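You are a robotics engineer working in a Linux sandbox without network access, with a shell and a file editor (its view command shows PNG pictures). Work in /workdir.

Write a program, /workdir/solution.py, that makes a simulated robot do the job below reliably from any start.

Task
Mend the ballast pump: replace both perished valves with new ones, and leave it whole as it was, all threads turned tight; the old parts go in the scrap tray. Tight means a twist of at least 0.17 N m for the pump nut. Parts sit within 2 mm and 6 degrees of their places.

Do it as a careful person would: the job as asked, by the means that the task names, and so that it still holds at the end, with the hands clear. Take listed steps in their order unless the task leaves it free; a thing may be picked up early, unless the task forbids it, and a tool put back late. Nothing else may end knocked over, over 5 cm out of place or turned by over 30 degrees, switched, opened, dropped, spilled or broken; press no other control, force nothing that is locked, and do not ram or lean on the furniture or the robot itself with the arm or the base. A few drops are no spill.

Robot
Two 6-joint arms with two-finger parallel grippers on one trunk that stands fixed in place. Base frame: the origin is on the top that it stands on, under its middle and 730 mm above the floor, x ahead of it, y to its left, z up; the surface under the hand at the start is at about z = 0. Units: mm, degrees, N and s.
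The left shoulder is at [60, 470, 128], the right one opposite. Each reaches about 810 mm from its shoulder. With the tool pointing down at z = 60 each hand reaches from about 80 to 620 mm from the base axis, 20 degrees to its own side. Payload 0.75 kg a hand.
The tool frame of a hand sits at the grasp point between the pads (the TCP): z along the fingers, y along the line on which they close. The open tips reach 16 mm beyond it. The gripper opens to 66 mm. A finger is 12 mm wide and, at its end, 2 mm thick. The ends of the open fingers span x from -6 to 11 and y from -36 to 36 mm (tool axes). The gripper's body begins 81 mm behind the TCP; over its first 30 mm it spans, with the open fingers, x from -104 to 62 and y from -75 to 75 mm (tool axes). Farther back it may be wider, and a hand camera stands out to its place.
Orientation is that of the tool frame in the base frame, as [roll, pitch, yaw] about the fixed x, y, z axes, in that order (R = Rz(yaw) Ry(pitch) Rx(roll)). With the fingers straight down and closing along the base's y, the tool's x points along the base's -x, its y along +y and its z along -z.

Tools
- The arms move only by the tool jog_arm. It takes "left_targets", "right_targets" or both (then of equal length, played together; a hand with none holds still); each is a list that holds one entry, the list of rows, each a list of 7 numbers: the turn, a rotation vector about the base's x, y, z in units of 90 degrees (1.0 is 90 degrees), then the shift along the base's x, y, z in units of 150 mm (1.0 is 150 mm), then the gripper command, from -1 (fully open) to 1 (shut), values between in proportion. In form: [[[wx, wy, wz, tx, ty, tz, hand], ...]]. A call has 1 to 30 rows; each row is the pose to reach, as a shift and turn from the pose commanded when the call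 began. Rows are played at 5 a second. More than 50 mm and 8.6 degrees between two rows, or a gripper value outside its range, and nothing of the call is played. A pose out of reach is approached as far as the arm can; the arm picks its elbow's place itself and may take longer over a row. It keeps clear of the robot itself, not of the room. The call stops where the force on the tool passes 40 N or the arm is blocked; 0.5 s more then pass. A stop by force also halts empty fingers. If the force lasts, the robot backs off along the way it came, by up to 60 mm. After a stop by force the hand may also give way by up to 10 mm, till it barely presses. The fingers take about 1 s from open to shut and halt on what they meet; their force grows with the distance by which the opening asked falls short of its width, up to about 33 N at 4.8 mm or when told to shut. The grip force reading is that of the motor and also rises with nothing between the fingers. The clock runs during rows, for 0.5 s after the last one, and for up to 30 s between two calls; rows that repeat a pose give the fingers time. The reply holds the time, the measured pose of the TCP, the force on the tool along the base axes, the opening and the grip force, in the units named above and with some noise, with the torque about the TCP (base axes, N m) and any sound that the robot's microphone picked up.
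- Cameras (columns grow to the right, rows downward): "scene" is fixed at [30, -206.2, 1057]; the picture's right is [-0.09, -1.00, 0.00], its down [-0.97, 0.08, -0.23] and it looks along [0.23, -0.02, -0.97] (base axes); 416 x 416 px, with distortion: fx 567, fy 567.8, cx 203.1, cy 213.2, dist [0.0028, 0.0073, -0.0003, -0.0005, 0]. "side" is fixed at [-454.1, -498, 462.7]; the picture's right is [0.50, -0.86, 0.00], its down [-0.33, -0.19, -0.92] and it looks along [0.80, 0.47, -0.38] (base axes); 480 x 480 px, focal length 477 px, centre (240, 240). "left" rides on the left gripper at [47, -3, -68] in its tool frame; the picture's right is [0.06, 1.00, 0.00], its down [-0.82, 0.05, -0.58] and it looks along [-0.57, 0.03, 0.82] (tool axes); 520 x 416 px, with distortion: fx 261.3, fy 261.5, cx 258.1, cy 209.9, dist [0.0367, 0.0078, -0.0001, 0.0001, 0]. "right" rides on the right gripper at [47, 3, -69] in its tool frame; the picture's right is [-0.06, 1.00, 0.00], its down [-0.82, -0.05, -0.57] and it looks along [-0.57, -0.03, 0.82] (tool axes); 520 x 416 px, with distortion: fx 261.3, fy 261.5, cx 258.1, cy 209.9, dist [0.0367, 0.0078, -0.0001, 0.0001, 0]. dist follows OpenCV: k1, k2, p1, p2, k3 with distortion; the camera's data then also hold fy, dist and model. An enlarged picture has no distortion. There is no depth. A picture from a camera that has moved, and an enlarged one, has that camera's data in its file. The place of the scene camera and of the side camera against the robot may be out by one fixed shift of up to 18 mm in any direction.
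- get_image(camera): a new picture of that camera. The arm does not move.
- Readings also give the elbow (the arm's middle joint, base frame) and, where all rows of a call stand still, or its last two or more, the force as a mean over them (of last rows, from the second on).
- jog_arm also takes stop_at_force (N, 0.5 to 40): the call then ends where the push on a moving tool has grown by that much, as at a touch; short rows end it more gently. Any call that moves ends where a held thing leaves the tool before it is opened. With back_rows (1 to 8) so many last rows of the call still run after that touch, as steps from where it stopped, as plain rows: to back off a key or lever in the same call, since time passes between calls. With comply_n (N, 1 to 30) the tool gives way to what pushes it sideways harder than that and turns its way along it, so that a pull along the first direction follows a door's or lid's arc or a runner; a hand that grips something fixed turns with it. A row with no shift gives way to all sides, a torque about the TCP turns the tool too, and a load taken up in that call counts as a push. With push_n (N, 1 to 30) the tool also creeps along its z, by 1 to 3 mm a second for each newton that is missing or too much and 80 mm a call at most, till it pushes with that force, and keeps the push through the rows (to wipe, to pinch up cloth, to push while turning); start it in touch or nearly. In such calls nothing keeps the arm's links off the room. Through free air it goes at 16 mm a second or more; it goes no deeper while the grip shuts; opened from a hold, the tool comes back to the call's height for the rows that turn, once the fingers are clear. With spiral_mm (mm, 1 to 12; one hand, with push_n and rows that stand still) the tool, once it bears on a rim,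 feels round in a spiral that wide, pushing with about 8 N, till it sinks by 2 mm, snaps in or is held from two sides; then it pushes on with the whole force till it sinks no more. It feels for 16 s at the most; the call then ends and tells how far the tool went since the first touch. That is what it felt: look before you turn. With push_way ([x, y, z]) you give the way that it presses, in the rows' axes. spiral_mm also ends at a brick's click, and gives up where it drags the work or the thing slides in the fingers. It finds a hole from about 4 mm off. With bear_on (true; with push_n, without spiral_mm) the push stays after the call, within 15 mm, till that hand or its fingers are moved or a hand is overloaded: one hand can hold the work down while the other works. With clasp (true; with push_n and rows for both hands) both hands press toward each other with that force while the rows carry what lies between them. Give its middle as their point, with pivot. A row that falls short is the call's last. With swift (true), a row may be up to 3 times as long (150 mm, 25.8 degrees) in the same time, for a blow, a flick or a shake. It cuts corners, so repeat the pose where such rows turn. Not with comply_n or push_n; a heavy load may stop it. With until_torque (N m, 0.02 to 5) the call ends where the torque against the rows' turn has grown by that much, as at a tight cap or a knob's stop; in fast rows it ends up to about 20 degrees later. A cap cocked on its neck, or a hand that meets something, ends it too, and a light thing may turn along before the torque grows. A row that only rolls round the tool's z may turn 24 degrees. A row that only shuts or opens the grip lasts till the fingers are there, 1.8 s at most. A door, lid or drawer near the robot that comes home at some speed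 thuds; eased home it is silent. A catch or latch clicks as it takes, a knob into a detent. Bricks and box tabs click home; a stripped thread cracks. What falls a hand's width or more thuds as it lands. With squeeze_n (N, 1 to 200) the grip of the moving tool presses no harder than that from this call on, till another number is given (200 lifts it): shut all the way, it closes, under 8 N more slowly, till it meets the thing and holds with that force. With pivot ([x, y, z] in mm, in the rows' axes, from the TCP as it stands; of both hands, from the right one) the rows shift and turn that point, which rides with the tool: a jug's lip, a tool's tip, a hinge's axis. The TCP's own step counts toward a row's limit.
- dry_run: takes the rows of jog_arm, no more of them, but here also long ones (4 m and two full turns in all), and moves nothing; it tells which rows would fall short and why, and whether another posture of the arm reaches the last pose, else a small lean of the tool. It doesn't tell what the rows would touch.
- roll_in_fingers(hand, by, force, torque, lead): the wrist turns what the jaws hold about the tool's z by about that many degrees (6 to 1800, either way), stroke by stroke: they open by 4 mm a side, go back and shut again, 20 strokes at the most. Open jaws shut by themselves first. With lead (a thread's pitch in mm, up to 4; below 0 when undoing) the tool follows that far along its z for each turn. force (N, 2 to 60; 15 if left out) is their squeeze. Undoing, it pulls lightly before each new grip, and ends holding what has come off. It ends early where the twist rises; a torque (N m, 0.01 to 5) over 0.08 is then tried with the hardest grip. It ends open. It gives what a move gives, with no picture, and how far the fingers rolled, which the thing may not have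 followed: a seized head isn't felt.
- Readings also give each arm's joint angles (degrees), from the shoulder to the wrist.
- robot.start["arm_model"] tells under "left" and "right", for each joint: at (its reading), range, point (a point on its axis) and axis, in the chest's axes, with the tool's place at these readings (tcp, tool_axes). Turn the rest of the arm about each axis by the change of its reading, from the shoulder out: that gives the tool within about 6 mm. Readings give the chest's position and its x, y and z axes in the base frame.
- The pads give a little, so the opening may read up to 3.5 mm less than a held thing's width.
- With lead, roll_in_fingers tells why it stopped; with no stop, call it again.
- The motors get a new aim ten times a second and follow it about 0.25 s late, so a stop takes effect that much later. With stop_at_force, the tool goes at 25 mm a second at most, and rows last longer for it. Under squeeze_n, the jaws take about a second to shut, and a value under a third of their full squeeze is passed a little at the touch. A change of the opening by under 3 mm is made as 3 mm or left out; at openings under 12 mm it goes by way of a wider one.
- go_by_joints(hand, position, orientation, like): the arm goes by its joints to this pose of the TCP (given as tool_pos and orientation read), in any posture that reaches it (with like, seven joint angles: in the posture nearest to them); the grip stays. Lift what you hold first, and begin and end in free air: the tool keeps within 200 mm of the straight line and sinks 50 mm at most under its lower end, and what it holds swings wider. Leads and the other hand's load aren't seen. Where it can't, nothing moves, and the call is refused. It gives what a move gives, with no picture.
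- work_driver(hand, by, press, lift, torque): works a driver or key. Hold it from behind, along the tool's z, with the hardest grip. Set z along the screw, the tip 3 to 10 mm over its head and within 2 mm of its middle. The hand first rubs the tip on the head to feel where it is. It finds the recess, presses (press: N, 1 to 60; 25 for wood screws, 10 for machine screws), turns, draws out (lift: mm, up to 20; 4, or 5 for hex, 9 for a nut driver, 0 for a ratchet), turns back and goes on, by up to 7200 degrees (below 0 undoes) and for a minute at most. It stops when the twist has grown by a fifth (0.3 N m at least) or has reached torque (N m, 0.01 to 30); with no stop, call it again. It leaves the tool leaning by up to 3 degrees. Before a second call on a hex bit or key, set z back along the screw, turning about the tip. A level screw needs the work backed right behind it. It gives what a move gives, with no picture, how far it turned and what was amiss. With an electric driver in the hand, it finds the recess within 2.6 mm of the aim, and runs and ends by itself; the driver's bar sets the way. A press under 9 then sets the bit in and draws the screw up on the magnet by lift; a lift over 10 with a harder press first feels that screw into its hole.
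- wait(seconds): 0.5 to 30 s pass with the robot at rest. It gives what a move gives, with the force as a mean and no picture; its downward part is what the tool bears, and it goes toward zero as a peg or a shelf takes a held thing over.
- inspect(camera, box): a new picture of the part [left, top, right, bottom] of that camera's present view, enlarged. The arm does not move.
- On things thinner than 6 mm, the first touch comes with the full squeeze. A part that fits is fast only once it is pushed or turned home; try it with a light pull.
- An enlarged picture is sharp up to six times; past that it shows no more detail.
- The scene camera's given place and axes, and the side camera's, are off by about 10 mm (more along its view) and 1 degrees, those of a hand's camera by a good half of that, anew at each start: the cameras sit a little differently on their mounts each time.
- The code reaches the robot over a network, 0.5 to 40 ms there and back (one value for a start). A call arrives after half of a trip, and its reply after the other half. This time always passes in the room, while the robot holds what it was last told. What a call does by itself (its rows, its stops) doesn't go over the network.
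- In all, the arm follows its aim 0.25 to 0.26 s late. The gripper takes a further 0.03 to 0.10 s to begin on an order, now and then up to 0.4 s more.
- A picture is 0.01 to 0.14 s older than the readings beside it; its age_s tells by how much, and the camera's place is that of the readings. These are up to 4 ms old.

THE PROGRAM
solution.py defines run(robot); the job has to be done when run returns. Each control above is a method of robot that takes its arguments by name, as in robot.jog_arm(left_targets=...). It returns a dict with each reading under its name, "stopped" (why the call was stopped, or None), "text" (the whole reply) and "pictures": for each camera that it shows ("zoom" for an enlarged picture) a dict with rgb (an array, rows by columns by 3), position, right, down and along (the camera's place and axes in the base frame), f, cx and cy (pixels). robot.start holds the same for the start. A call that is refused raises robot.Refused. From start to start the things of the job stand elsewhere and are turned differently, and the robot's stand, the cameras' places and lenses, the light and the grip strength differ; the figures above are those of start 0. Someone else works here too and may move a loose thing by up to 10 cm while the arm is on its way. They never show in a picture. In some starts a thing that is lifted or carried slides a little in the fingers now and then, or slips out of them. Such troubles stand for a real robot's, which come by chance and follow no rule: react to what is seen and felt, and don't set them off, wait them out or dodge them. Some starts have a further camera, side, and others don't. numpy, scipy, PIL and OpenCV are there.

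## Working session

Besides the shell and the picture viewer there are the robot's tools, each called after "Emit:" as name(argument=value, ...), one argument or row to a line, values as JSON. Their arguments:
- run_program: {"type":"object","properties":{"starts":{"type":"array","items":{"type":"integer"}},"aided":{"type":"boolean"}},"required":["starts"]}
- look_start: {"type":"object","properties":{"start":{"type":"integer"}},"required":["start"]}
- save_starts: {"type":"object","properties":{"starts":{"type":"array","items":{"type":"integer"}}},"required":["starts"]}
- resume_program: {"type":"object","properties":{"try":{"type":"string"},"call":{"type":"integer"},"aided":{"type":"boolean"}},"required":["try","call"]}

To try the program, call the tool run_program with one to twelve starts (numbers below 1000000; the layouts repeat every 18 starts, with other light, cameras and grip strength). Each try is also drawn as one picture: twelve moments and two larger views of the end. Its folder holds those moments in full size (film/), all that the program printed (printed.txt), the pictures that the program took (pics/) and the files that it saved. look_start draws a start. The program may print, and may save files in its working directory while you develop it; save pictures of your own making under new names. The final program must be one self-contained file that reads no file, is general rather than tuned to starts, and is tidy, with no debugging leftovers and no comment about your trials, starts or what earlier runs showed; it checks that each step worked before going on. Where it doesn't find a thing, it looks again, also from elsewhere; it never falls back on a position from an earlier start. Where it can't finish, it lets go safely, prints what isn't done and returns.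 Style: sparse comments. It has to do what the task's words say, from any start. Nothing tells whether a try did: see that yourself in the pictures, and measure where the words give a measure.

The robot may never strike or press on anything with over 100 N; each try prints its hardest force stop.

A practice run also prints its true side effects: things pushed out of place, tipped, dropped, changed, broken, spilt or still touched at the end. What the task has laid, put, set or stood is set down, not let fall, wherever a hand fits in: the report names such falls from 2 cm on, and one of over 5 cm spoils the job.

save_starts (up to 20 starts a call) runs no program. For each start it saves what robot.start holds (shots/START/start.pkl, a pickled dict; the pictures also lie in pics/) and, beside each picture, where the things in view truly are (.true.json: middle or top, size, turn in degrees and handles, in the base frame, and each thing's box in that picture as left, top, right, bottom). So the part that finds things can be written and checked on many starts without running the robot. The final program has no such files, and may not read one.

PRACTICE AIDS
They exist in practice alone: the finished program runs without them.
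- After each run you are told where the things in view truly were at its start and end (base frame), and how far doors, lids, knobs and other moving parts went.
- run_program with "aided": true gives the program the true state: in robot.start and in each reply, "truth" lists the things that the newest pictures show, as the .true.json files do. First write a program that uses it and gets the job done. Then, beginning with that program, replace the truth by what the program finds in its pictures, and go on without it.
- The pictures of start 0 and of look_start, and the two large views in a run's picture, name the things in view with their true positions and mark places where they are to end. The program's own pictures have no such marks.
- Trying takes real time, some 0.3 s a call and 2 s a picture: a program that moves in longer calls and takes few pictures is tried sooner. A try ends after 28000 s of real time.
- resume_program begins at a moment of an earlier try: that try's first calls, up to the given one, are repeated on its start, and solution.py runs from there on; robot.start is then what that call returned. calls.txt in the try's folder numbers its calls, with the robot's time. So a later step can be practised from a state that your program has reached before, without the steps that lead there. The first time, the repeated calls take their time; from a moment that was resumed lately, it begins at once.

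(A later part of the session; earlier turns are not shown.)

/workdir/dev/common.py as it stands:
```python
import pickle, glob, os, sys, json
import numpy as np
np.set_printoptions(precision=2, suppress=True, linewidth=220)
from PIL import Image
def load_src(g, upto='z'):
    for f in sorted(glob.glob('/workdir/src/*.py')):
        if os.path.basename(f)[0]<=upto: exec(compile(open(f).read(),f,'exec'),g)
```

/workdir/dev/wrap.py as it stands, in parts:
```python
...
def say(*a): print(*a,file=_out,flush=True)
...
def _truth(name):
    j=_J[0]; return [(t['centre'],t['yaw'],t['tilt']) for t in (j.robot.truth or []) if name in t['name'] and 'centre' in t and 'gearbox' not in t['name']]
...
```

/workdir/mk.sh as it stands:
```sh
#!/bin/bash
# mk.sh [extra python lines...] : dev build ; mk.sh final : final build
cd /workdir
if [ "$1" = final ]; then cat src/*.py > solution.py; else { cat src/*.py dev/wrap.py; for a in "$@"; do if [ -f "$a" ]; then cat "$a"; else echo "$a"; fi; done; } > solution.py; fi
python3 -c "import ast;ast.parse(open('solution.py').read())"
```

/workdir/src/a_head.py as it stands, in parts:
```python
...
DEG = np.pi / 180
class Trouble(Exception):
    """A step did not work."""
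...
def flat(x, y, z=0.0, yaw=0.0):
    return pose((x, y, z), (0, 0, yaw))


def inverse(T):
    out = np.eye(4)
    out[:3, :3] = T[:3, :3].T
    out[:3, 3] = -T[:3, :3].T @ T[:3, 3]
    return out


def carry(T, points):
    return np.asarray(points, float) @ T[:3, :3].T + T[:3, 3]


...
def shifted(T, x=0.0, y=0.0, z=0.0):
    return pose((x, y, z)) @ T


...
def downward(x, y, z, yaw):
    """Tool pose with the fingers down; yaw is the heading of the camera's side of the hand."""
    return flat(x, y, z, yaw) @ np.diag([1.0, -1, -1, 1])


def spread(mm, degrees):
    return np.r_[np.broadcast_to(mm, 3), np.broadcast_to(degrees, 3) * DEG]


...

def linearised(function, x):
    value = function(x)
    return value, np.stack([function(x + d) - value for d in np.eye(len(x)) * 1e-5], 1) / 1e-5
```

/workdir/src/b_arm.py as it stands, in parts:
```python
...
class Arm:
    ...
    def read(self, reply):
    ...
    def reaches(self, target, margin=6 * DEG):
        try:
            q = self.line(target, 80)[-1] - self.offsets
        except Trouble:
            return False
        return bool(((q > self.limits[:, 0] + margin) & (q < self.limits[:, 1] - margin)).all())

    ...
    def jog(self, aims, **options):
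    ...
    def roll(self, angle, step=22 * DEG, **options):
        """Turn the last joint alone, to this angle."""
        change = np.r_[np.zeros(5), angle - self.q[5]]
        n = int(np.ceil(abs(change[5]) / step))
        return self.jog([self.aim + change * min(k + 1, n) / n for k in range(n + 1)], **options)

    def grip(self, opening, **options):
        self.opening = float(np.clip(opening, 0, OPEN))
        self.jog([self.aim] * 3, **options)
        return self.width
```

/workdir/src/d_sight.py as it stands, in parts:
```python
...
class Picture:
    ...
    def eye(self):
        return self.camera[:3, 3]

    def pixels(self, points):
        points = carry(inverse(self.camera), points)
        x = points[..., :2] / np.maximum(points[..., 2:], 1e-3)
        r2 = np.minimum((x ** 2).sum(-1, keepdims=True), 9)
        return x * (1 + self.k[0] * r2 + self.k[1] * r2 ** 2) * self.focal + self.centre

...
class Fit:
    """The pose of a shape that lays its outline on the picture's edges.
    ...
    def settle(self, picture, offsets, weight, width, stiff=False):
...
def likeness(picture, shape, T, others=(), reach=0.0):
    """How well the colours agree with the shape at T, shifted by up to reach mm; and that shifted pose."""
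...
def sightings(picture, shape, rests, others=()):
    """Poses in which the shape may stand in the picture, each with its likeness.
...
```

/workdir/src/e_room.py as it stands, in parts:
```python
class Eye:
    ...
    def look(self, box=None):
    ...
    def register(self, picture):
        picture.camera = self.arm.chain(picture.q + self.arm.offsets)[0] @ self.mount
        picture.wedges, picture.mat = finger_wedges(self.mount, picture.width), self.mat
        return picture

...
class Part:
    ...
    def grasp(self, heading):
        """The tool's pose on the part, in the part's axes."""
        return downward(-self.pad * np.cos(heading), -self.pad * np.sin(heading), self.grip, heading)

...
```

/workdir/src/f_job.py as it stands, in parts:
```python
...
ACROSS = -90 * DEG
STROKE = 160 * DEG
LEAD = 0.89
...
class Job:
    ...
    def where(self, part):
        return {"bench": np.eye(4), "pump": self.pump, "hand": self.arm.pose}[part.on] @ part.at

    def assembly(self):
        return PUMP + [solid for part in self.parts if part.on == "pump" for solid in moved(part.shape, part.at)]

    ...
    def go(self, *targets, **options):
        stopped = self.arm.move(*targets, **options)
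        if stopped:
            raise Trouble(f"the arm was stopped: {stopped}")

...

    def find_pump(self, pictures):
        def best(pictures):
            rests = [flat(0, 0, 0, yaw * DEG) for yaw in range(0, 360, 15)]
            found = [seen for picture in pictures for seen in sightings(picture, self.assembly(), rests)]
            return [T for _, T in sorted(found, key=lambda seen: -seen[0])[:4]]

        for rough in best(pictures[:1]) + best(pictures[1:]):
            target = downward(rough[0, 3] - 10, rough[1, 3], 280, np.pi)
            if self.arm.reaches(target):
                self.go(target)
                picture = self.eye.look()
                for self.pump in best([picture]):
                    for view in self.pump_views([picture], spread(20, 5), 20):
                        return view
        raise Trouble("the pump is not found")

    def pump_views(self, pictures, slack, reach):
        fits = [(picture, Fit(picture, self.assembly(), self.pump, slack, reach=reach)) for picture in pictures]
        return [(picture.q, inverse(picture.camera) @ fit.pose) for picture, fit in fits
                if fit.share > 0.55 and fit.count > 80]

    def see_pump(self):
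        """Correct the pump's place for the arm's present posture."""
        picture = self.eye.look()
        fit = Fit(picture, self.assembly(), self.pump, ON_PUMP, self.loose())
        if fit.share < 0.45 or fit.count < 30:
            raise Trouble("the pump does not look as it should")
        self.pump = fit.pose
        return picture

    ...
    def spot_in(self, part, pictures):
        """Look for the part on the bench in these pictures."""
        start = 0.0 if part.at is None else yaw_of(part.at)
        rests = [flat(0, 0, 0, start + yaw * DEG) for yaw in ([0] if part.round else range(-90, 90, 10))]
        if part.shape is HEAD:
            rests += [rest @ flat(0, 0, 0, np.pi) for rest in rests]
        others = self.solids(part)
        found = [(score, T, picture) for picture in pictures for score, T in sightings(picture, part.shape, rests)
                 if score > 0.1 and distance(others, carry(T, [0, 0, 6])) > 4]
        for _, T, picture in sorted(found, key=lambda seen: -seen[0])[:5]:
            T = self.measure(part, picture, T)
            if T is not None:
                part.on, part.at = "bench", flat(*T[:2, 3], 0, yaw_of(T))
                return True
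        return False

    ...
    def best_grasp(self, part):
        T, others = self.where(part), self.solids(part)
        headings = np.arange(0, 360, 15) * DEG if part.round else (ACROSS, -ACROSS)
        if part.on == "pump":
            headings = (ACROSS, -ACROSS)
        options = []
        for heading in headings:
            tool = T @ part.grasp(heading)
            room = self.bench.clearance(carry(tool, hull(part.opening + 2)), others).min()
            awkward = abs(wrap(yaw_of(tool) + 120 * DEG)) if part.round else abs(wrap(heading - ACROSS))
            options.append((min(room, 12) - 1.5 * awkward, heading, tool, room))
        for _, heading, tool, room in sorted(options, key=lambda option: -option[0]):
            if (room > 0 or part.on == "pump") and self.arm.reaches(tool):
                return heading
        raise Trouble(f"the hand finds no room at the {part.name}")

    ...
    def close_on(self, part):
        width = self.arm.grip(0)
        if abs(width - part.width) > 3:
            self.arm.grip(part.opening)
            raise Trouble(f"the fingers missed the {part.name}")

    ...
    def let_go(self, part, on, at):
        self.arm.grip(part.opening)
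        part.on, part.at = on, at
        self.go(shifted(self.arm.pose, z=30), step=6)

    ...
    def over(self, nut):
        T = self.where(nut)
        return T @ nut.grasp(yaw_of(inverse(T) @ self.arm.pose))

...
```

View /tmp/o.png

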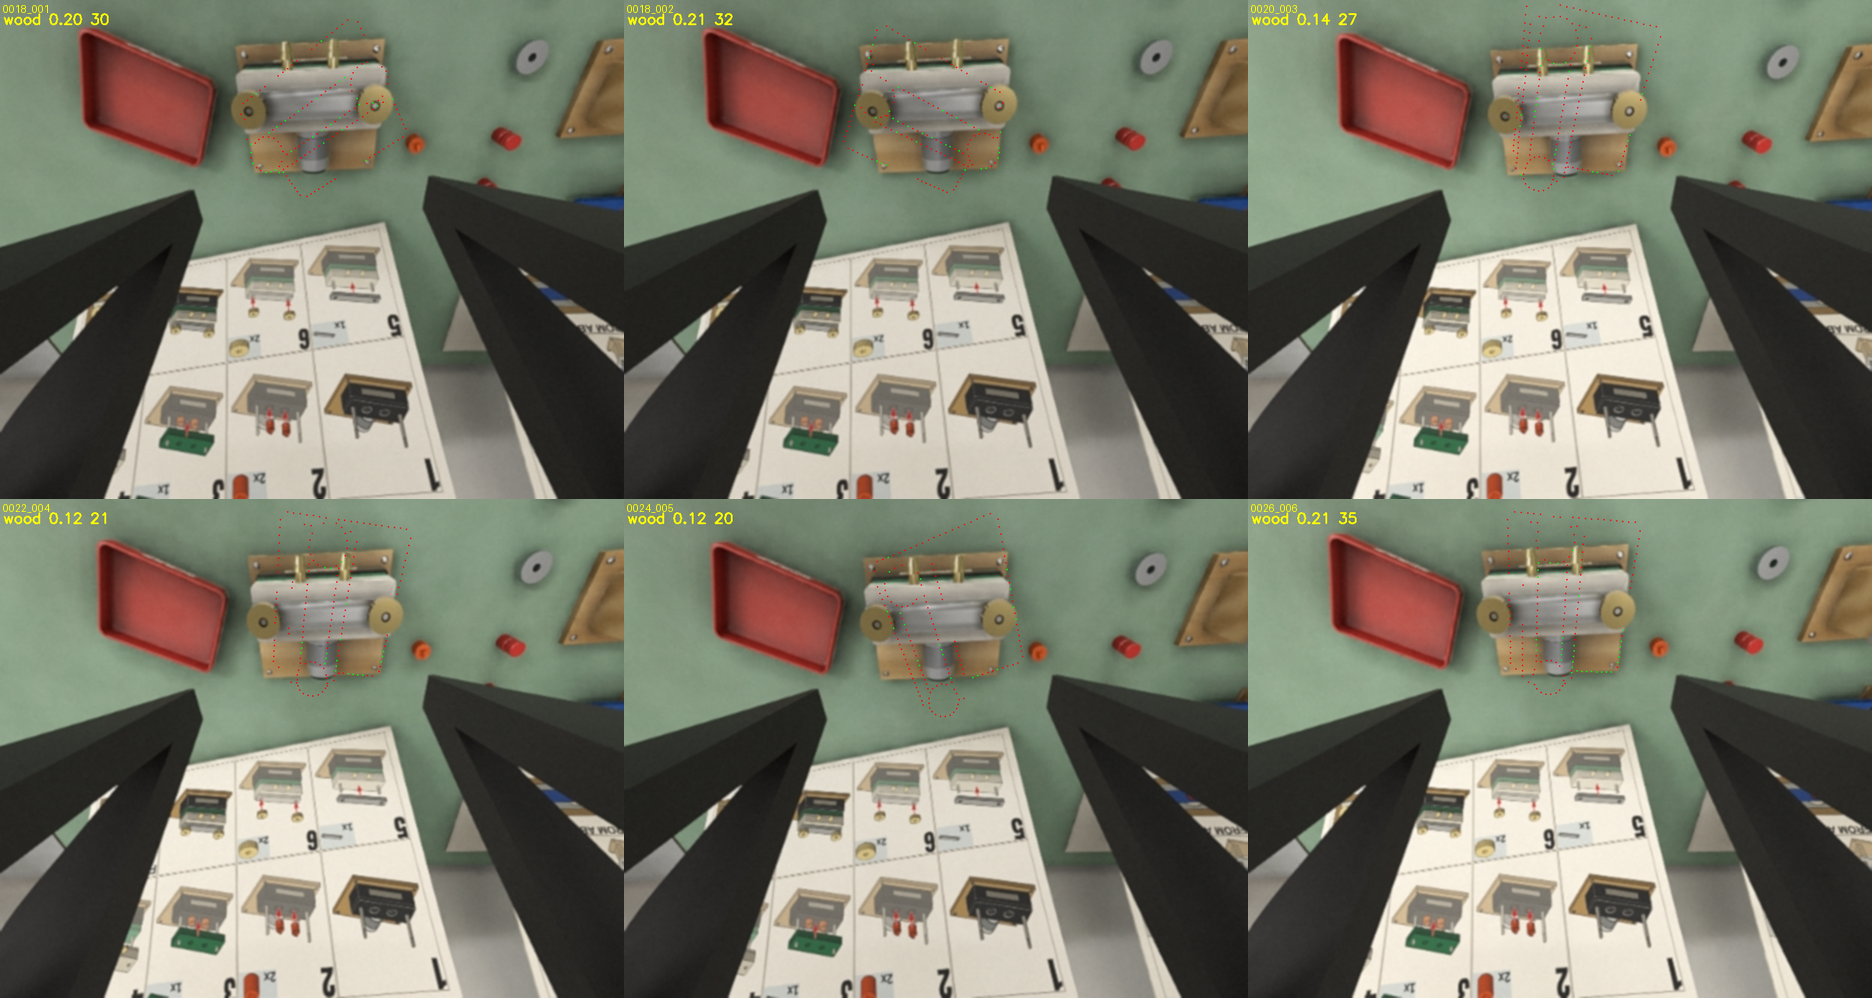

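```bash
cd /workdir && grep "fit" runs/014_start0/log.txt | cut -c1-130 | head -20; python3 - <<'E'
s=open('src/f_job.py').read()
a=s.index("    def find_pump"); b=s.index("    def see_pump")
s=s[:a]+'''    def find_pump(self, pictures):
        """Look from above at each likely place till the pump fits there."""
        shape, turns = self.assembly(), [flat(0, 0, 0, yaw * DEG) for yaw in range(0, 360, 12)]
        for picture in pictures:
            for _, rough in best_first(sightings(picture, shape, turns))[:2]:
                x, y = rough[:2, 3]
                if not self.arm.reaches(downward(x - 10, y, 280, np.pi)):
                    continue
                self.go(downward(x - 10, y, 280, np.pi))
                close = self.eye.look()
                guesses = best_first(likeness(close, shape, shifted(turn, x, y), reach=70) for turn in turns)[:10]
                fits = [Fit(close, shape, likeness(close, shape, T, reach=14)[1], spread(20, 5), reach=14)
                        for _, T in guesses]
                self.pump = max(fits, key=lambda fit: fit.share * fit.count).pose
                for view in self.pump_views([close], spread(20, 5), 8, 0.68):
                    return view
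        raise Trouble("the pump is not found")

    def pump_views(self, pictures, slack, reach, share=0.6):
        fits = [(picture, Fit(picture, self.assembly(), self.pump, slack, reach=reach)) for picture in pictures]
        return [(picture.q, inverse(picture.camera) @ fit.pose) for picture, fit in fits
                if fit.share > share and fit.count > 80]

'''+s[b:]
s=s.replace("for _, T, picture in sorted(found, key=lambda seen: -seen[0])[:5]:","for _, T, picture in best_first(found)[:5]:")
s=s.replace("in sorted(options, key=lambda option: -option[0]):","in best_first(options):")
open('src/f_job.py','w').write(s)
s=open('src/a_head.py').read()
s=s.replace('''def linearised(''','''def best_first(scored):
    return sorted(scored, key=lambda item: -item[0])


def linearised(''')
open('src/a_head.py','w').write(s)
E
for s in 17 9 0 11; do python3 dev/replay.py 014_start$s 0; grep -A13 "> find_pump" /tmp/replay.txt | cut -c1-130; done
```

```text
    fit #17 wood share 0.57 n 104 d [6.1 2.9 1.4 3.3 0.5 -1.9] at [279.7 -124.2 1.4] t[-0.4 3.4] y178.1
  fit #19 wood share 0.57 n 106 d [-0.8 -3.0 0.1 -0.2 0.6 0.2] at [277.1 -93.6 0.1] t[-0.6 -0.2] y178.6
  fit #21 wood share 0.49 n 94 d [0.3 0.1 -0.0 -0.2 0.1 0.0] at [273.5 -94.7 -0.0] t[-0.1 -0.2] y-177.9
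  fit #24 wood share 0.52 n 98 d [1.2 1.1 -0.6 0.0 -0.1 0.1] at [272.6 -95.7 -0.6] t[0.1 0.0] y-177.8
  fit #26 wood share 0.64 n 158 d [1.3 1.4 0.1 0.1 -0.5 -0.0] at [272.5 -96.0 0.1] t[0.5 0.2] y-177.9
  fit #26 wood share 0.00 n 0 d [0.0 0.0 0.0 0.0 0.0 0.0] at [275.0 -94.7 0.0] t[0.0 -0.0] y-179.3
  fit #26 wood share 0.76 n 99 d [-0.2 1.3 -0.0 0.1 -0.1 0.1] at [275.2 -96.0 -0.0] t[0.1 0.1] y-179.2
  fit #26 wood share 0.38 n 22 d [-0.1 0.1 0.4 -0.2 0.2 0.6] at [275.0 -94.9 0.4] t[-0.2 -0.2] y-178.7
  fit #26 wood share 0.81 n 105 d [0.6 -0.5 0.1 -0.0 0.1 -0.1] at [274.4 -94.2 0.1] t[-0.1 -0.0] y-179.4
  fit #26 wood share 0.63 n 99 d [0.1 0.1 0.5 0.1 0.1 -0.1] at [274.8 -94.9 0.5] t[-0.1 0.1] y-179.4
  fit #26 wood share 0.64 n 88 d [0.7 0.4 0.4 0.0 -0.6 0.1] at [274.3 -95.2 0.4] t[0.6 0.1] y-179.1
  fit #26 wood share 0.00 n 0 d [0.0 0.0 0.0 0.0 0.0 0.0] at [275.0 -94.7 0.0] t[0.0 -0.0] y-179.3
  fit #26 wood share 0.57 n 108 d [-0.4 -0.9 0.1 -0.1 0.2 0.0] at [275.3 -93.9 0.1] t[-0.2 -0.1] y-179.3
      fit #26 red share 1.00 n 38 d [3.5 -2.3 -0.3 -0.0 -0.1 0.4] at [83.4 -254.3 -0.3] t[-0.0 0.1] y-59.6
      fit #26 orange share 1.00 n 10 d [-0.8 0.2 -0.1 0.0 -0.0 7.6] at [369.7 -42.0 -0.1] t[-0.0 -0.0] y7.6
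      fit #26 orange share 1.00 n 16 d [0.4 -0.0 -0.0 -0.0 -0.0 0.6] at [143.1 -46.9 -0.0] t[-0.0 0.0] y0.6
  > find_pump
    #17 21.2s [314.6 -100.1 277.5] t[0.0 -0.0] y-180.0 j6 55.4/55.5 F [6.1 8.2 4.0] M [-0.09 0.09 0.05] w 66.0 0.0  
    fit #18 wood share 0.80 n 124 d [-0.4 3.2 1.1 0.4 0.2 -1.1] at [317.2 -97.8 1.1] t[0.2 -0.4] y-1.1
    fit #18 wood share 0.35 n 53 d [4.9 -4.7 2.3 0.8 0.9 5.6] at [321.3 -92.6 2.3] t[0.8 -0.9] y-6.4
    fit #18 wood share 0.26 n 49 d [-7.1 11.7 -2.1 4.4 -1.1 1.4] at [308.2 -93.8 -2.1] t[-0.1 -4.5] y13.3
    fit #18 wood share 0.20 n 31 d [7.6 -1.7 -0.5 -0.5 -2.0 0.8] at [336.4 -104.4 -0.5] t[0.1 -2.0] y108.8
    fit #18 wood share 0.16 n 24 d [-3.7 2.0 -14.3 0.8 0.7 1.6] at [348.6 -78.5 -14.3] t[-1.0 -0.4] y-106.4
    fit #18 wood share 0.20 n 32 d [8.5 -5.8 -15.6 -3.0 -3.4 1.6] at [344.8 -103.1 -15.6] t[-2.6 -3.7] y97.7
    fit #18 wood share 0.25 n 44 d [1.4 7.7 -2.4 -3.4 1.2 4.4] at [336.2 -83.6 -2.4] t[3.3 -1.4] y-91.6
    fit #18 wood share 0.16 n 24 d [-10.8 5.5 -6.3 1.3 0.8 -3.7] at [357.4 -127.1 -6.3] t[0.8 1.3] y116.3
    fit #18 wood share 0.13 n 23 d [7.9 11.4 -4.6 2.3 2.0 3.2] at [317.2 -91.2 -4.6] t[2.9 0.7] y63.2
    fit #18 wood share 0.24 n 45 d [2.1 -2.4 -12.4 -3.1 3.0 4.0] at [337.0 -110.3 -12.4] t[-2.9 3.2] y87.9
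    fit #18 wood share 0.81 n 125 d [-0.0 0.0 0.0 0.0 0.0 -0.0] at [317.2 -97.8 1.1] t[0.2 -0.4] y-1.1
  #19 22.9s [-7.4 -5.8 278.5] t[0.3 -0.3] y-178.8 j6 55.4/86.2 F [5.8 9.3 4.6] M [-0.04 0.04 0.02] w 66.0 0.1  
  > find_pump
    #16 18.5s [259.5 -179.2 285.0] t[0.3 0.4] y-179.5 j6 55.0/55.2 F [5.6 6.6 5.2] M [-0.11 0.10 0.04] w 65.9 0.0  
    fit #17 wood share 0.84 n 122 d [1.9 0.8 -1.1 -1.7 -2.8 2.0] at [283.6 -155.2 -1.1] t[-2.8 1.6] y2.0
    fit #17 wood share 0.83 n 121 d [2.6 3.2 -1.1 -1.9 -2.6 -10.0] at [283.6 -155.2 -1.1] t[-2.8 1.6] y2.1
    fit #17 wood share 0.24 n 36 d [5.1 -9.7 -14.2 -3.6 -1.5 7.1] at [284.7 -152.6 -14.2] t[-1.0 3.7] y-4.9
    fit #17 wood share 0.18 n 27 d [-3.4 -15.0 -8.0 -0.7 1.9 0.8] at [285.4 -136.9 -8.0] t[0.1 -2.0] y-107.2
    fit #17 wood share 0.23 n 37 d [0.4 -0.4 3.2 -2.7 2.7 2.9] at [293.4 -166.9 3.2] t[-2.4 2.9] y86.8
    fit #17 wood share 0.24 n 35 d [-3.1 -4.4 2.4 -0.8 0.7 -1.3] at [280.2 -155.7 2.4] t[-0.1 1.1] y46.7
    fit #17 wood share 0.23 n 40 d [6.2 -5.1 -10.4 -1.5 -1.1 -3.7] at [307.4 -137.6 -10.4] t[1.9 -0.3] y-135.6
    fit #17 wood share 0.26 n 39 d [5.4 7.2 10.0 1.8 -0.9 -2.6] at [289.4 -150.1 10.0] t[-0.1 -2.1] y21.4
    fit #17 wood share 0.19 n 29 d [9.9 9.8 -7.5 1.2 -1.3 -0.3] at [278.3 -142.6 -7.5] t[0.3 -1.7] y59.7
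    fit #17 wood share 0.18 n 27 d [0.5 -7.5 2.3 -3.4 0.7 2.5] at [279.9 -138.9 2.3] t[3.3 -1.0] y-93.5
    fit #17 wood share 0.84 n 125 d [0.0 -0.0 -0.0 0.0 -0.0 0.0] at [283.7 -155.2 -1.2] t[-2.8 1.6] y2.1
  #18 20.7s [14.5 -3.8 277.0] t[-3.2 1.3] y177.7 j6 55.3/86.2 F [-5.4 -6.4 -5.6] M [0.11 -0.13 0.01] w 65.9 0.0  
  > find_pump
    #16 18.0s [231.8 -95.4 272.0] t[-0.6 -0.5] y179.8 j6 65.4/65.3 F [4.6 9.1 5.4] M [-0.09 0.03 0.05] w 66.0 0.0  
    fit #17 wood share 0.86 n 160 d [-2.4 -4.0 1.3 -3.4 -1.0 -1.9] at [280.4 -124.3 1.3] t[-1.0 3.4] y-1.9
    fit #17 wood share 0.34 n 63 d [-1.0 3.2 4.4 -0.8 -0.7 6.2] at [282.4 -119.7 4.4] t[-0.5 0.8] y-5.7
    fit #17 wood share 0.35 n 53 d [-0.7 -1.9 -1.1 -1.3 -0.9 -6.0] at [276.9 -122.2 -1.1] t[-1.1 1.1] y6.1
    fit #17 wood share 0.34 n 53 d [9.0 -2.3 12.0 0.5 -3.2 -6.9] at [309.4 -141.9 12.0] t[0.6 -3.1] y89.1
    fit #17 wood share 0.15 n 29 d [-9.4 -1.6 9.1 -3.4 0.9 8.0] at [306.5 -102.4 9.1] t[3.1 -1.7] y-100.0
    fit #17 wood share 0.13 n 22 d [-3.6 -3.5 -18.3 0.1 -6.9 -3.5] at [315.2 -150.6 -18.3] t[2.0 -6.5] y104.5
    fit #17 wood share 0.29 n 56 d [-4.1 -2.4 22.1 0.4 1.7 4.7] at [308.8 -104.7 22.1] t[-0.5 -1.7] y-91.3
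    fit #17 wood share 0.56 n 103 d [3.0 4.0 1.4 3.4 0.5 -1.9] at [279.7 -124.2 1.4] t[-0.4 3.4] y178.1
    fit #17 wood share 0.18 n 28 d [-8.4 -1.4 -0.3 0.4 -1.8 0.8] at [319.3 -98.3 -0.3] t[0.5 1.8] y-119.2
    fit #17 wood share 0.21 n 31 d [-2.9 11.8 -13.9 3.0 -1.1 0.4] at [267.0 -124.6 -13.9] t[0.2 -3.2] y24.4
    fit #17 wood share 0.86 n 160 d [0.0 -0.0 0.0 -0.0 -0.0 -0.0] at [280.4 -124.3 1.3] t[-1.0 3.4] y-1.9
  #18 23.8s [-0.1 -0.3 218.0] t[-0.4 0.6] y-30.0 j6 -88.3/91.7 F [4.9 9.5 3.2] M [-0.12 0.13 -0.04] w 66.0 0.1  
  > find_pump
    #16 17.5s [187.4 -81.4 281.9] t[0.1 -0.1] y179.8 j6 72.0/71.8 F [2.8 8.6 4.9] M [-0.15 0.02 0.04] w 65.9 0.1  
    fit #17 wood share 0.85 n 115 d [0.2 -1.6 1.2 -0.2 0.0 1.9] at [219.7 -100.6 1.2] t[0.0 0.2] y1.9
    fit #17 wood share 0.84 n 114 d [-0.7 -4.4 1.2 -0.1 0.0 -10.0] at [219.7 -100.6 1.2] t[-0.0 0.1] y2.0
    fit #17 wood share 0.23 n 30 d [-2.4 -9.0 -6.9 -3.5 -1.5 -0.6] at [215.3 -104.5 -6.9] t[-0.7 3.7] y-12.5
    fit #17 wood share 0.25 n 39 d [-0.6 8.5 -4.6 -0.8 -1.7 -1.8] at [209.9 -105.5 -4.6] t[-1.8 0.1] y22.3
    fit #17 wood share 0.52 n 77 d [3.3 1.7 1.9 0.2 -0.3 1.9] at [219.0 -100.7 1.9] t[0.3 0.2] y-178.1
    fit #17 wood share 0.14 n 23 d [-5.7 -2.0 12.6 7.4 2.7 -3.6] at [245.5 -115.0 12.6] t[6.3 4.6] y104.5
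    fit #17 wood share 0.29 n 50 d [3.1 6.6 -33.1 -4.7 -4.0 5.9] at [253.8 -91.6 -33.1] t[4.9 3.7] y-89.9
    fit #17 wood share 0.21 n 35 d [-5.4 4.0 4.4 4.3 -1.4 -3.6] at [235.7 -116.0 4.4] t[4.4 -1.1] y92.3
    fit #17 wood share 0.19 n 27 d [-4.1 1.9 -12.8 -4.9 -9.8 6.0] at [253.4 -78.9 -12.8] t[7.2 8.2] y-101.5
    fit #17 wood share 0.26 n 36 d [3.3 -12.6 -12.0 -4.1 -2.8 3.5] at [211.8 -103.4 -12.0] t[-1.0 4.8] y-20.4
    fit #17 wood share 0.85 n 116 d [0.0 -0.0 -0.0 0.0 0.0 0.0] at [219.7 -100.6 1.1] t[0.0 0.1] y1.9
  #18 20.0s [-0.6 -2.4 215.5] t[-0.1 0.2] y150.3 j6 94.3/94.5 F [3.3 8.2 2.2] M [-0.25 0.06 0.02] w 65.9 0.1  
```

```bash
cd /workdir && sed -i 's/for yaw in range(0, 360, 12)\]/for yaw in range(0, 360, 8)]/' src/f_job.py && cat > dev/x1.py <<'E'
def _zoom(job,P,half=22):
    c=job.eye.register(_lastpic[0]).pixels(P) ; job.eye.look([int(c[0]-half*1.25*2),int(c[1]-half*2),int(c[0]+half*1.25*2),int(c[1]+half*2)])
_lastpic=[None]
def _line_up(self,part):
    for z in (40,18):
        self.arm.settle(shifted(self.where(part)@part.grasp(ACROSS),z=z),1.0)
        p=_lastpic[0]=self.eye.look(); _zoom(self,carry(self.where(part),[0,0,16]))
    say('valves',_truth('new valve'))
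Job.line_up=_line_up
def _run_down(self,nut):
    arm=self.arm; nut.on,nut.at='pump',shifted(nut.seat,z=6.5)
    for k in range(12):
        if k:
            arm.grip(nut.opening); arm.roll(-STROKE); arm.settle(self.over(nut),.7,4); self.close_on(nut)
        stopped=arm.roll(0,step=8*DEG,until_torque=.12) or arm.roll(STROKE,step=8*DEG,until_torque=.12)
        self.eye.look(); say('stroke',k,stopped,_truth('pump nut'))
        if stopped: break
        nut.at=shifted(nut.at,z=-LEAD if nut.at[2,3]>90 else 0)
    say(arm.reply['text'])
    for k in range(25):
        if arm.q[5]>170*DEG: break
        arm.jog([arm.aim+np.r_[0,0,0,0,0,2*DEG]]*3); say('tight',arm.q[5]/DEG,arm.aim[5]/DEG,arm.moment[2])
        if abs(arm.moment[2])>.42: break
    self.eye.look(); say(_truth('pump nut'))
    self.let_go(nut,'pump',nut.seat)
Job.run_down=_run_down
E
./mk.sh dev/x1.py
```

```text
(no output)
```

Emit:
run_program(
  starts=[0,12,14,9],
  aided=true,
)

```text
start 0: the program ran to its end; ended at 185 s after 105 calls; force stops 0; side effects: none; picture: runs/015_start0/film.png
truly, at the start (base frame, mm): new valve middle [366.0, -50.0, 12.0], turned 24.0 degrees; new valve middle [139.0, -50.0, 12.0], turned 115.0 degrees; valve plate middle [270.0, -100.0, 52.0], turned -90.0 degrees; pump head middle [262.0, -100.0, 70.0], turned -90.0 degrees; clamp bar middle [270.0, -100.0, 86.0], turned -90.0 degrees; pump nut middle [270.0, -55.0, 96.0], turned -90.0 degrees; pump nut middle [270.0, -145.0, 96.0], turned -90.0 degrees; scrap tray top [76.0, -256.0, 4.0], turned 120.0 degrees; large gear middle [290.0, 446.0, 38.0], turned -90.0 degrees; large gear middle [290.0, 524.0, 38.0], turned -90.0 degrees; gear holder middle [290.0, 485.0, 10.0], turned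 -90.0 degrees; beacon mast middle [322.0, -607.0, 31.0], turned -90.0 degrees; snorkel mast middle [322.0, -645.0, 34.0], turned -90.0 degrees; bronze bush middle [185.0, 350.0, 8.0], turned -90.0 degrees; periscope middle [322.0, -683.0, 45.0], turned -90.0 degrees; bearing bar middle [410.0, 290.0, 17.0], turned -90.0 degrees
truly, at the end (base frame, mm): new valve middle [366.0, -50.0, 12.0], turned 24.0 degrees; new valve middle [139.0, -50.0, 12.0], turned 115.0 degrees; valve plate middle [270.0, -100.0, 52.0], turned -90.0 degrees; pump head middle [262.0, -100.0, 70.0], turned -90.0 degrees; clamp bar middle [270.0, -100.0, 86.0], turned -90.0 degrees; pump nut middle [270.0, -55.0, 96.0], turned -90.0 degrees; pump nut middle [178.0, 3.0, 7.0], turned 101.0 degrees; scrap tray top [76.0, -256.0, 4.0], turned 120.0 degrees; gearbox nut middle [195.0, 95.0, 7.0], turned -90.0 degrees; gearbox nut middle [257.0, 95.0, 7.0], turned -90.0 degrees; drive joint middle [325.0, 95.0, 15.0], turned -90.0 degrees; bronze bush middle [185.0, 185.0, 8.0], turned -90.0 degrees; drive joint middle [380.0, 95.0, 15.0], turned -90.0 degrees; large gear middle [290.0, 446.0, 38.0], turned -90.0 degrees; large gear middle [290.0, 524.0, 38.0], turned -90.0 degrees; scrap tray middle [76.0, -256.0, 11.0], turned -60.0 degrees
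END step 2 Trouble: a pose is out of reach

start 12: the program ran to its end; ended at 816 s after 554 calls; force stops 0; side effects: pump clamp is still touched; picture: runs/015_start12/film.png
truly, at the start (base frame, mm): new valve middle [190.0, -140.0, 12.0], turned -37.0 degrees; new valve middle [216.0, -46.0, 12.0], turned -177.0 degrees; valve plate middle [320.0, -100.0, 52.0], turned -90.0 degrees; pump head middle [311.0, -100.0, 70.0], turned -90.0 degrees; clamp bar middle [320.0, -100.0, 86.0], turned -90.0 degrees; pump nut middle [320.0, -55.0, 96.0], turned -90.0 degrees; pump nut middle [320.0, -145.0, 96.0], turned -90.0 degrees; scrap tray top [351.0, -317.0, 4.0], turned 67.0 degrees; large gear middle [340.0, 446.0, 38.0], turned -90.0 degrees; large gear middle [340.0, 524.0, 38.0], turned -90.0 degrees; gear holder middle [340.0, 485.0, 10.0], turned -90.0 degrees; scrap tray middle [351.0, -317.0, 11.0], turned -113.0 degrees; bar rest middle [460.0, 310.0, 7.0], turned -90.0 degrees; bearing bar middle [460.0, 290.0, 17.0], turned -90.0 degrees; bronze bush middle [235.0, 350.0, 8.0], turned -90.0 degrees; leaflet middle [639.0, 320.0, 133.0], turned -90.0 degrees
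truly, at the end (base frame, mm): new valve middle [320.0, -83.0, 50.0], turned -3.0 degrees; new valve middle [320.0, -117.0, 50.0], turned -146.0 degrees; valve plate middle [320.0, -99.0, 52.0], turned -90.0 degrees; pump head middle [311.0, -100.0, 70.0], turned -90.0 degrees; clamp bar middle [320.0, -101.0, 87.0], turned -90.0 degrees; pump nut middle [147.0, -197.0, 7.0], turned 43.0 degrees; pump nut middle [232.0, 19.0, 7.0], turned 105.0 degrees; scrap tray top [352.0, -317.0, 4.0], turned 67.0 degrees; gearbox nut middle [307.0, 95.0, 7.0], turned -90.0 degrees; drive joint middle [375.0, 95.0, 15.0], turned -90.0 degrees; gearbox nut middle [245.0, 95.0, 7.0], turned -90.0 degrees; large gear middle [340.0, 446.0, 38.0], turned -90.0 degrees; drive joint middle [430.0, 95.0, 15.0], turned -90.0 degrees; large gear middle [340.0, 524.0, 38.0], turned -90.0 degrees; scrap tray middle [352.0, -317.0, 11.0], turned -113.0 degrees; gear holder middle [340.0, 485.0, 10.0], turned -90.0 degrees
END step 14 Trouble: the clamp bar does not go home

start 14: the program ran to its end; ended at 374 s after 216 calls; force stops 0; side effects: none; picture: runs/015_start14/film.png
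truly, at the start (base frame, mm): new valve middle [150.0, -49.0, 12.0], turned -178.0 degrees; new valve middle [322.0, -277.0, 12.0], turned -178.0 degrees; valve plate middle [220.0, -100.0, 52.0], turned -90.0 degrees; pump head middle [212.0, -100.0, 70.0], turned -90.0 degrees; clamp bar middle [220.0, -100.0, 86.0], turned -90.0 degrees; pump nut middle [220.0, -55.0, 96.0], turned -90.0 degrees; pump nut middle [220.0, -145.0, 96.0], turned -90.0 degrees; scrap tray top [240.0, -296.0, 4.0], turned 79.0 degrees; large gear middle [240.0, 446.0, 38.0], turned -90.0 degrees; large gear middle [240.0, 524.0, 38.0], turned -90.0 degrees; gear holder middle [240.0, 485.0, 10.0], turned -90.0 degrees; leaflet middle [467.0, -282.0, 133.0], turned -87.0 degrees; scrap tray middle [240.0, -296.0, 11.0], turned -101.0 degrees; bearing bar middle [360.0, 290.0, 17.0], turned -90.0 degrees; beacon mast middle [272.0, -607.0, 31.0], turned -90.0 degrees; bar rest middle [360.0, 310.0, 7.0], turned -90.0 degrees
truly, at the end (base frame, mm): new valve middle [150.0, -49.0, 12.0], turned -178.0 degrees; new valve middle [322.0, -277.0, 12.0], turned -178.0 degrees; valve plate middle [220.0, -100.0, 52.0], turned -90.0 degrees; pump head middle [212.0, -99.0, 70.0], turned -90.0 degrees; clamp bar middle [220.0, -100.0, 86.0], turned -90.0 degrees; pump nut middle [148.0, -256.0, 7.0], turned 160.0 degrees; pump nut middle [313.0, -202.0, 7.0], turned -40.0 degrees; scrap tray top [240.0, -296.0, 4.0], turned 79.0 degrees; gearbox nut middle [207.0, 95.0, 7.0], turned -90.0 degrees; drive joint middle [275.0, 95.0, 15.0], turned -90.0 degrees; scrap tray middle [240.0, -296.0, 11.0], turned -101.0 degrees; gearbox nut middle [145.0, 95.0, 7.0], turned -90.0 degrees;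 drive joint middle [330.0, 95.0, 15.0], turned -90.0 degrees; leaflet middle [467.0, -282.0, 133.0], turned -87.0 degrees; large gear middle [240.0, 446.0, 38.0], turned -90.0 degrees; large gear middle [240.0, 524.0, 38.0], turned -90.0 degrees
END step 3 Trouble: the arm was stopped: stopped in row 4 (right hand): the held thing left the tool; the commanded pose is now the measured one

start 9: the program ran to its end; ended at 928 s after 636 calls; force stops 0; side effects: none; picture: runs/015_start9/film.png
truly, at the start (base frame, mm): new valve middle [192.0, -11.0, 12.0], turned -16.0 degrees; new valve middle [209.0, -135.0, 12.0], turned 152.0 degrees; valve plate middle [270.0, -150.0, 52.0], turned -90.0 degrees; pump head middle [262.0, -150.0, 70.0], turned -90.0 degrees; clamp bar middle [270.0, -150.0, 86.0], turned -90.0 degrees; pump nut middle [270.0, -105.0, 96.0], turned -90.0 degrees; pump nut middle [270.0, -195.0, 96.0], turned -90.0 degrees; scrap tray top [117.0, -156.0, 4.0], turned 99.0 degrees; large gear middle [290.0, 474.0, 38.0], turned -90.0 degrees; large gear middle [290.0, 396.0, 38.0], turned -90.0 degrees; leaflet middle [476.0, -247.0, 133.0], turned -101.0 degrees; gear holder middle [290.0, 435.0, 10.0], turned -90.0 degrees; bar rest middle [410.0, 260.0, 7.0], turned -90.0 degrees; bearing bar middle [410.0, 240.0, 17.0], turned -90.0 degrees; bronze bush middle [185.0, 245.0, 8.0], turned -90.0 degrees; beacon mast middle [322.0, -657.0, 31.0], turned -90.0 degrees
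truly, at the end (base frame, mm): new valve middle [270.0, -133.0, 50.0], turned 14.0 degrees; new valve middle [270.0, -167.0, 50.0], turned 34.0 degrees; valve plate middle [270.0, -149.0, 52.0], turned -90.0 degrees; pump head middle [261.0, -150.0, 70.0], turned -90.0 degrees; clamp bar middle [270.0, -150.0, 86.0], turned -90.0 degrees; pump nut middle [87.0, -257.0, 7.0], turned 99.0 degrees; pump nut middle [188.0, -106.0, 7.0], turned 48.0 degrees; perished valve middle [112.0, -134.0, 16.0], turned -62.0 degrees; perished valve middle [118.0, -177.0, 16.0], turned -91.0 degrees; scrap tray top [117.0, -156.0, 4.0], turned 99.0 degrees; scrap tray middle [117.0, -156.0, 11.0], turned -81.0 degrees; leaflet middle [476.0, -247.0, 133.0], turned -101.0 degrees; gearbox nut middle [257.0, 45.0, 7.0], turned -90.0 degrees; drive joint middle [325.0, 45.0, 15.0], turned -90.0 degrees; gearbox nut middle [195.0, 45.0, 7.0], turned -90.0 degrees; drive joint middle [380.0, 45.0, 15.0], turned -90.0 degrees
END step 15 Trouble: the fingers missed the nut
```

```bash
cd /workdir && cat > dev/lg.sh <<'E'
#!/bin/bash
# lg.sh RUN FIRSTSTEP [LASTSTEP]
awk -v a=$2 -v b=${3:-$2} '/^==== STEP/{k=$3} k>=a&&k<=b' /workdir/runs/$1/log.txt | sed 's/^ *//' | cut -c1-${W:-170}
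E
chmod +x dev/lg.sh; echo "--0"; dev/lg.sh 015_start0 2 | tail -22; echo "--14"; dev/lg.sh 015_start14 3 | grep -v "^File\|^~\|^\^" | tail -28 | head -18; echo "--12"; dev/lg.sh 015_start12 14 | grep -A40 "> mount"| head -26; echo "--9"; dev/lg.sh 015_start9 15 | head -40
```

```text
--0
step(*args)
~~~~^^^^^^^
File "solution.py", line 1300, in g
r=f(s,*a,**k)
File "solution.py", line 1134, in remove
self.travel(shifted(part.spot @ part.grasp(ACROSS), z=150))
~~~~~~~~~~~^^^^^^^^^^^^^^^^^^^^^^^^^^^^^^^^^^^^^^^^^^^^^^^^
File "solution.py", line 886, in travel
self.go(shifted(target, z=max(TRAVEL - target[2, 3], 0)))
~~~~~~~^^^^^^^^^^^^^^^^^^^^^^^^^^^^^^^^^^^^^^^^^^^^^^^^^^
File "solution.py", line 875, in go
stopped = self.arm.move(*targets, **options)
File "solution.py", line 222, in move
way += self.line(target, step, way[-1] if way else None)
~~~~~~~~~^^^^^^^^^^^^^^^^^^^^^^^^^^^^^^^^^^^^^^^^
File "solution.py", line 182, in line
q = self.solve(nudged(nudged(start, np.r_[0, 0, 0, 0, 0, spin * share]), rest * share), q)
File "solution.py", line 148, in solve
raise Trouble("a pose is out of reach")
<run_path>.Trouble: a pose is out of reach

END step 2 Trouble: a pose is out of reach
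--14
#205 362.0s [-0.5 2.2 104.1] t[-0.1 -0.2] y-89.9 j6 -25.2/-25.4 F [0.4 1.5 3.1] M [-0.17 0.08 -0.02] w 35.1 0.0  
#206 363.3s [-0.9 0.7 97.9] t[-0.1 -0.3] y-89.9 j6 -25.3/-25.4 F [-0.5 0.7 3.1] M [-0.19 0.09 0.00] w 35.1 0.0  
#207 364.5s [-0.9 0.9 97.7] t[-0.1 -0.3] y-89.9 j6 -25.3/-25.4 F [-3.8 -7.2 2.1] M [0.06 -0.02 0.03] w 35.5 0.1  
#208 365.6s [-0.3 2.1 97.7] t[0.0 -0.0] y-89.9 j6 -25.2/-25.3 F [-2.3 -5.9 1.3] M [-0.22 0.06 0.03] w 35.5 0.1  
#209 366.7s [0.5 4.3 98.9] t[0.1 0.3] y-90.1 j6 -25.0/-25.2 F [-3.0 -6.2 -1.0] M [0.05 -0.09 0.01] w 35.1 0.0  
#210 367.9s [0.6 4.5 99.0] t[0.1 0.3] y-90.1 j6 -25.0/-25.4 F [-2.0 -4.9 -0.7] M [0.14 -0.09 0.00] w 35.1 0.0  
= reach_for clamp bar pump [0.0 0.0 81.0] t[0.0 0.0] y0.0  cpu 0.2 
> close_on clamp bar
#211 369.4s [0.3 4.6 99.0] t[0.1 0.3] y-90.1 j6 -25.0/-25.4 F [-2.0 -5.3 -0.3] M [0.23 -0.05 -0.03] w 18.9 33.2  
= close_on clamp bar pump [0.0 0.0 81.0] t[0.0 0.0] y0.0  cpu 0.0 
#212 370.9s [0.2 3.4 108.5] t[-0.2 -0.3] y-90.2 j6 -25.0/-25.4 F [1.1 0.0 -4.8] M [0.19 -0.09 0.00] w 18.9 33.3  
#213 372.5s [0.7 4.6 117.9] t[-0.2 -0.6] y-89.8 j6 -25.3/-25.4 F [-0.3 -1.1 -5.3] M [0.15 -0.15 -0.03] w 18.9 32.6  
#214 374.0s [0.5 4.7 128.2] t[-0.2 -0.4] y-89.8 j6 -25.3/-25.3 F [1.4 3.9 0.9] M [-0.18 0.04 0.03] w 0.0 23.7  stopped in row 4 (right hand): the held thing left the tool
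TROUBLE in take the arm was stopped: stopped in row 4 (right hand): the held thing left the tool; the commanded pose is now the measured one
TROUBLE in transfer the arm was stopped: stopped in row 4 (right hand): the held thing left the tool; the commanded pose is now the measured one
TROUBLE in remove the arm was stopped: stopped in row 4 (right hand): the held thing left the tool; the commanded pose is now the measured one
Traceback (most recent call last):
step(*args)
--12
> mount clamp bar
#534 793.7s [106.7 -108.6 150.9] t[-1.1 -0.7] y-120.2 j6 -22.7/-22.5 F [-0.7 -0.1 -6.3] M [0.16 -0.22 -0.03] w 18.7 33.1  
#535 795.9s [0.6 2.4 158.5] t[0.2 0.3] y-90.0 j6 -33.2/-33.2 F [-2.4 -2.7 -1.0] M [-0.19 0.09 0.02] w 18.7 33.0  
#536 797.0s [0.0 4.1 144.1] t[0.1 0.3] y-89.8 j6 -33.3/-33.3 F [-0.3 -0.7 2.2] M [0.03 0.01 -0.01] w 18.7 33.4  
#537 798.1s [-0.5 3.4 131.9] t[-0.0 0.2] y-89.8 j6 -33.3/-33.3 F [1.2 1.0 2.9] M [-0.17 0.16 0.00] w 18.7 33.0  
> check_hold clamp bar
fit #538 steel share 0.98 n 50 d [-0.5 -0.1 -0.6 -0.0 1.2 -0.2] at [314.5 -96.8 120.9] t[0.1 -0.9] y-89.2
= check_hold clamp bar hand [3.2 -0.2 17.3] t[-1.4 -0.0] y-90.1  cpu 0.0 [([319.0, -101.0, 119.0], -90.0, 0)]
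#539 799.3s [-0.2 3.2 120.6] t[-0.2 1.2] y-90.2 j6 -33.5/-33.6 F [5.5 8.4 0.5] M [-0.19 0.15 0.01] w 18.7 33.0  
#540 800.4s [-0.3 3.0 120.8] t[-0.2 1.2] y-90.2 j6 -33.5/-33.7 F [4.7 7.6 -0.9] M [0.03 0.05 -0.05] w 18.7 33.0  
#541 801.6s [0.2 2.3 123.4] t[0.3 1.5] y-90.1 j6 -33.4/-33.8 F [6.3 9.6 0.3] M [-0.14 0.19 0.00] w 18.7 33.3  
#542 802.7s [-0.6 3.6 123.2] t[-0.0 1.8] y-89.7 j6 -34.1/-34.0 F [-2.6 -3.0 0.8] M [-0.13 0.05 0.00] w 18.7 32.9  
#543 803.8s [-0.5 3.0 121.8] t[-0.1 1.5] y-90.0 j6 -33.7/-33.3 F [-5.2 -8.0 -1.9] M [0.23 -0.11 -0.01] w 18.7 33.2  
#544 805.0s [0.1 2.8 122.3] t[0.1 1.4] y-90.2 j6 -33.4/-33.2 F [1.3 2.6 -3.3] M [-0.05 0.06 0.02] w 18.7 33.4  
> lower
#545 806.1s [0.3 2.8 120.5] t[0.1 1.5] y-90.2 j6 -33.5/-33.6 F [0.3 2.4 2.8] M [-0.25 0.09 -0.01] w 18.7 32.9  
#546 807.4s [-0.2 3.1 118.0] t[0.2 1.6] y-90.0 j6 -33.6/-33.6 F [1.3 2.4 3.1] M [-0.15 0.18 -0.02] w 18.7 32.8  
#547 808.7s [0.2 3.2 115.0] t[0.2 1.5] y-89.9 j6 -33.7/-33.6 F [1.0 0.6 3.5] M [-0.14 0.15 -0.05] w 18.7 33.0  
> lower
#548 810.1s [0.7 3.3 110.9] t[0.4 1.6] y-90.1 j6 -33.4/-33.4 F [0.3 2.3 3.6] M [-0.22 0.17 0.03] w 18.7 33.2  
#549 811.6s [0.6 3.4 104.9] t[0.4 1.6] y-90.2 j6 -33.4/-33.6 F [-0.4 2.1 3.1] M [-0.05 0.00 -0.01] w 18.7 32.9  
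#550 812.9s [0.5 3.4 102.2] t[0.2 1.5] y-90.2 j6 -33.4/-33.6 F [0.8 2.3 2.3] M [-0.16 0.14 -0.03] w 18.7 32.3  
#551 814.2s [0.5 3.4 100.2] t[0.3 1.6] y-90.2 j6 -33.4/-33.6 F [1.8 3.9 6.2] M [-0.40 0.19 -0.01] w 18.7 32.9  
#552 815.6s [0.5 3.4 100.0] t[0.3 1.6] y-90.2 j6 -33.4/-33.6 F [0.5 2.4 6.4] M [-0.39 0.19 -0.02] w 18.7 32.4  
TROUBLE in mount the clamp bar does not go home
TROUBLE in transfer the clamp bar does not go home
--9
==== STEP 15 at call 590: put back the nut
> transfer nut
> take nut
> reach_for nut
> best_grasp nut
= best_grasp nut bench [156.4 -64.2 0.0] t[0.0 -0.0] y-151.9 0.5235987755982988 cpu 0.0 
#591 859.0s [-0.8 0.6 154.8] t[-0.1 0.6] y-89.5 j6 -34.7/-35.1 F [0.3 -0.3 -4.7] M [0.11 -0.10 0.02] w 34.9 0.1  
#592 861.0s [-105.3 83.7 153.5] t[-0.4 -0.5] y-122.6 j6 17.2/17.0 F [-1.3 -8.1 -2.6] M [0.17 -0.02 0.03] w 34.9 0.2  
#593 862.8s [-104.5 83.1 98.1] t[-0.3 0.0] y-122.9 j6 17.3/17.1 F [0.2 1.9 4.0] M [-0.18 0.09 0.01] w 34.9 0.0  
> locate nut
> measure nut
fit #594 brass share 0.61 n 19 d [1.4 -0.5 -0.0 -0.0 0.0 -2.6] at [155.0 -64.4 -0.0] t[-0.0 -0.0] y-154.6
= measure nut bench [156.4 -64.2 0.0] t[0.0 -0.0] y-151.9  cpu 0.0 
= locate nut bench [155.0 -64.4 -0.0] t[0.0 -0.0] y-154.6 True cpu 0.2 [([87.0, -257.0, 7.0], 99.0, 0), ([162.0, -68.0, 7.0], 104.0, 0)]
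#595 864.4s [-105.1 82.1 48.5] t[-0.2 -0.2] y-125.6 j6 20.1/20.0 F [1.1 3.0 3.3] M [-0.13 0.08 -0.04] w 34.9 0.1  
#596 865.5s [-106.2 81.1 49.7] t[-0.3 -0.4] y-125.6 j6 20.2/20.0 F [0.2 -0.9 -4.7] M [0.12 -0.05 -0.02] w 34.9 0.0  
#597 866.7s [-106.3 83.2 51.3] t[-0.1 0.2] y-125.5 j6 20.2/19.9 F [1.6 3.2 -1.8] M [-0.17 0.04 0.01] w 34.9 0.2  
> locate nut
> measure nut
fit #598 brass share 0.93 n 41 d [0.8 0.5 -0.1 -0.1 0.0 -1.5] at [154.5 -65.2 -0.1] t[0.0 -0.1] y-156.0
= measure nut bench [155.0 -64.4 -0.0] t[0.0 -0.0] y-154.6  cpu 0.0 
= locate nut bench [154.5 -65.2 -0.1] t[0.0 -0.0] y-156.0 True cpu 0.2 [([87.0, -257.0, 7.0], 99.0, 0), ([162.0, -68.0, 7.0], 104.0, 0)]
> descend
#599 868.1s [-106.7 82.0 39.3] t[-0.2 0.3] y-126.9 j6 21.5/21.5 F [0.2 1.3 3.6] M [0.01 0.05 0.03] w 34.9 0.1  
> lower
#600 869.4s [-107.0 80.8 30.4] t[-0.3 -0.3] y-127.3 j6 21.8/21.6 F [0.4 -0.6 1.5] M [0.09 -0.06 -0.04] w 34.9 0.0  
#601 870.8s [-106.7 80.8 27.0] t[-0.4 -0.4] y-127.3 j6 21.8/21.5 F [-0.2 0.8 2.8] M [-0.18 0.05 -0.02] w 34.9 0.1  
#602 872.1s [-107.3 81.1 21.1] t[-0.4 -0.3] y-127.4 j6 22.0/21.4 F [0.9 2.3 3.0] M [-0.16 0.04 -0.01] w 34.9 0.0  
= reach_for nut bench [154.5 -65.2 -0.1] t[0.0 -0.0] y-156.0  cpu 0.5 
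> close_on nut
#603 873.5s [-107.6 80.7 19.8] t[-0.4 -0.5] y-127.1 j6 21.8/21.4 F [0.8 0.9 10.6] M [-0.22 0.11 -0.08] w 23.2 32.8  
= close_on nut bench [154.5 -65.2 -0.1] t[0.0 -0.0] y-156.0  cpu 0.0 
#604 875.0s [-108.1 80.1 27.8] t[-0.3 -0.3] y-127.1 j6 21.8/21.4 F [0.5 0.6 -4.5] M [0.16 -0.06 -0.01] w 23.0 32.7  
> check_hold nut
fit #605 brass share 1.00 n 37 d [-2.7 -0.4 3.3 0.0 6.2 0.0] at [155.1 -64.7 12.5] t[-3.7 -5.2] y-126.2
= check_hold nut hand [-3.1 -0.4 22.4] t[-6.2 0.0] y30.1  cpu 0.0 [([87.0, -257.0, 7.0], 99.0, 0), ([162.0, -68.0, 15.0], 104.0, 0)]
= take nut hand [-3.1 -0.4 22.4] t[-6.2 0.0] y30.1  cpu 0.6 
> mount nut
#606 878.1s [-108.4 78.8 153.0] t[-0.2 -0.5] y-126.8 j6 21.5/21.4 F [-0.9 -0.4 -4.9] M [0.13 -0.03 0.01] w 23.0 33.1  
#607 883.6s [5.9 -39.1 158.9] t[-5.5 -2.0] y25.0 j6 -155.7/-156.0 F [3.6 5.8 -0.4] M [0.10 -0.10 0.00] w 23.0 33.3  
```

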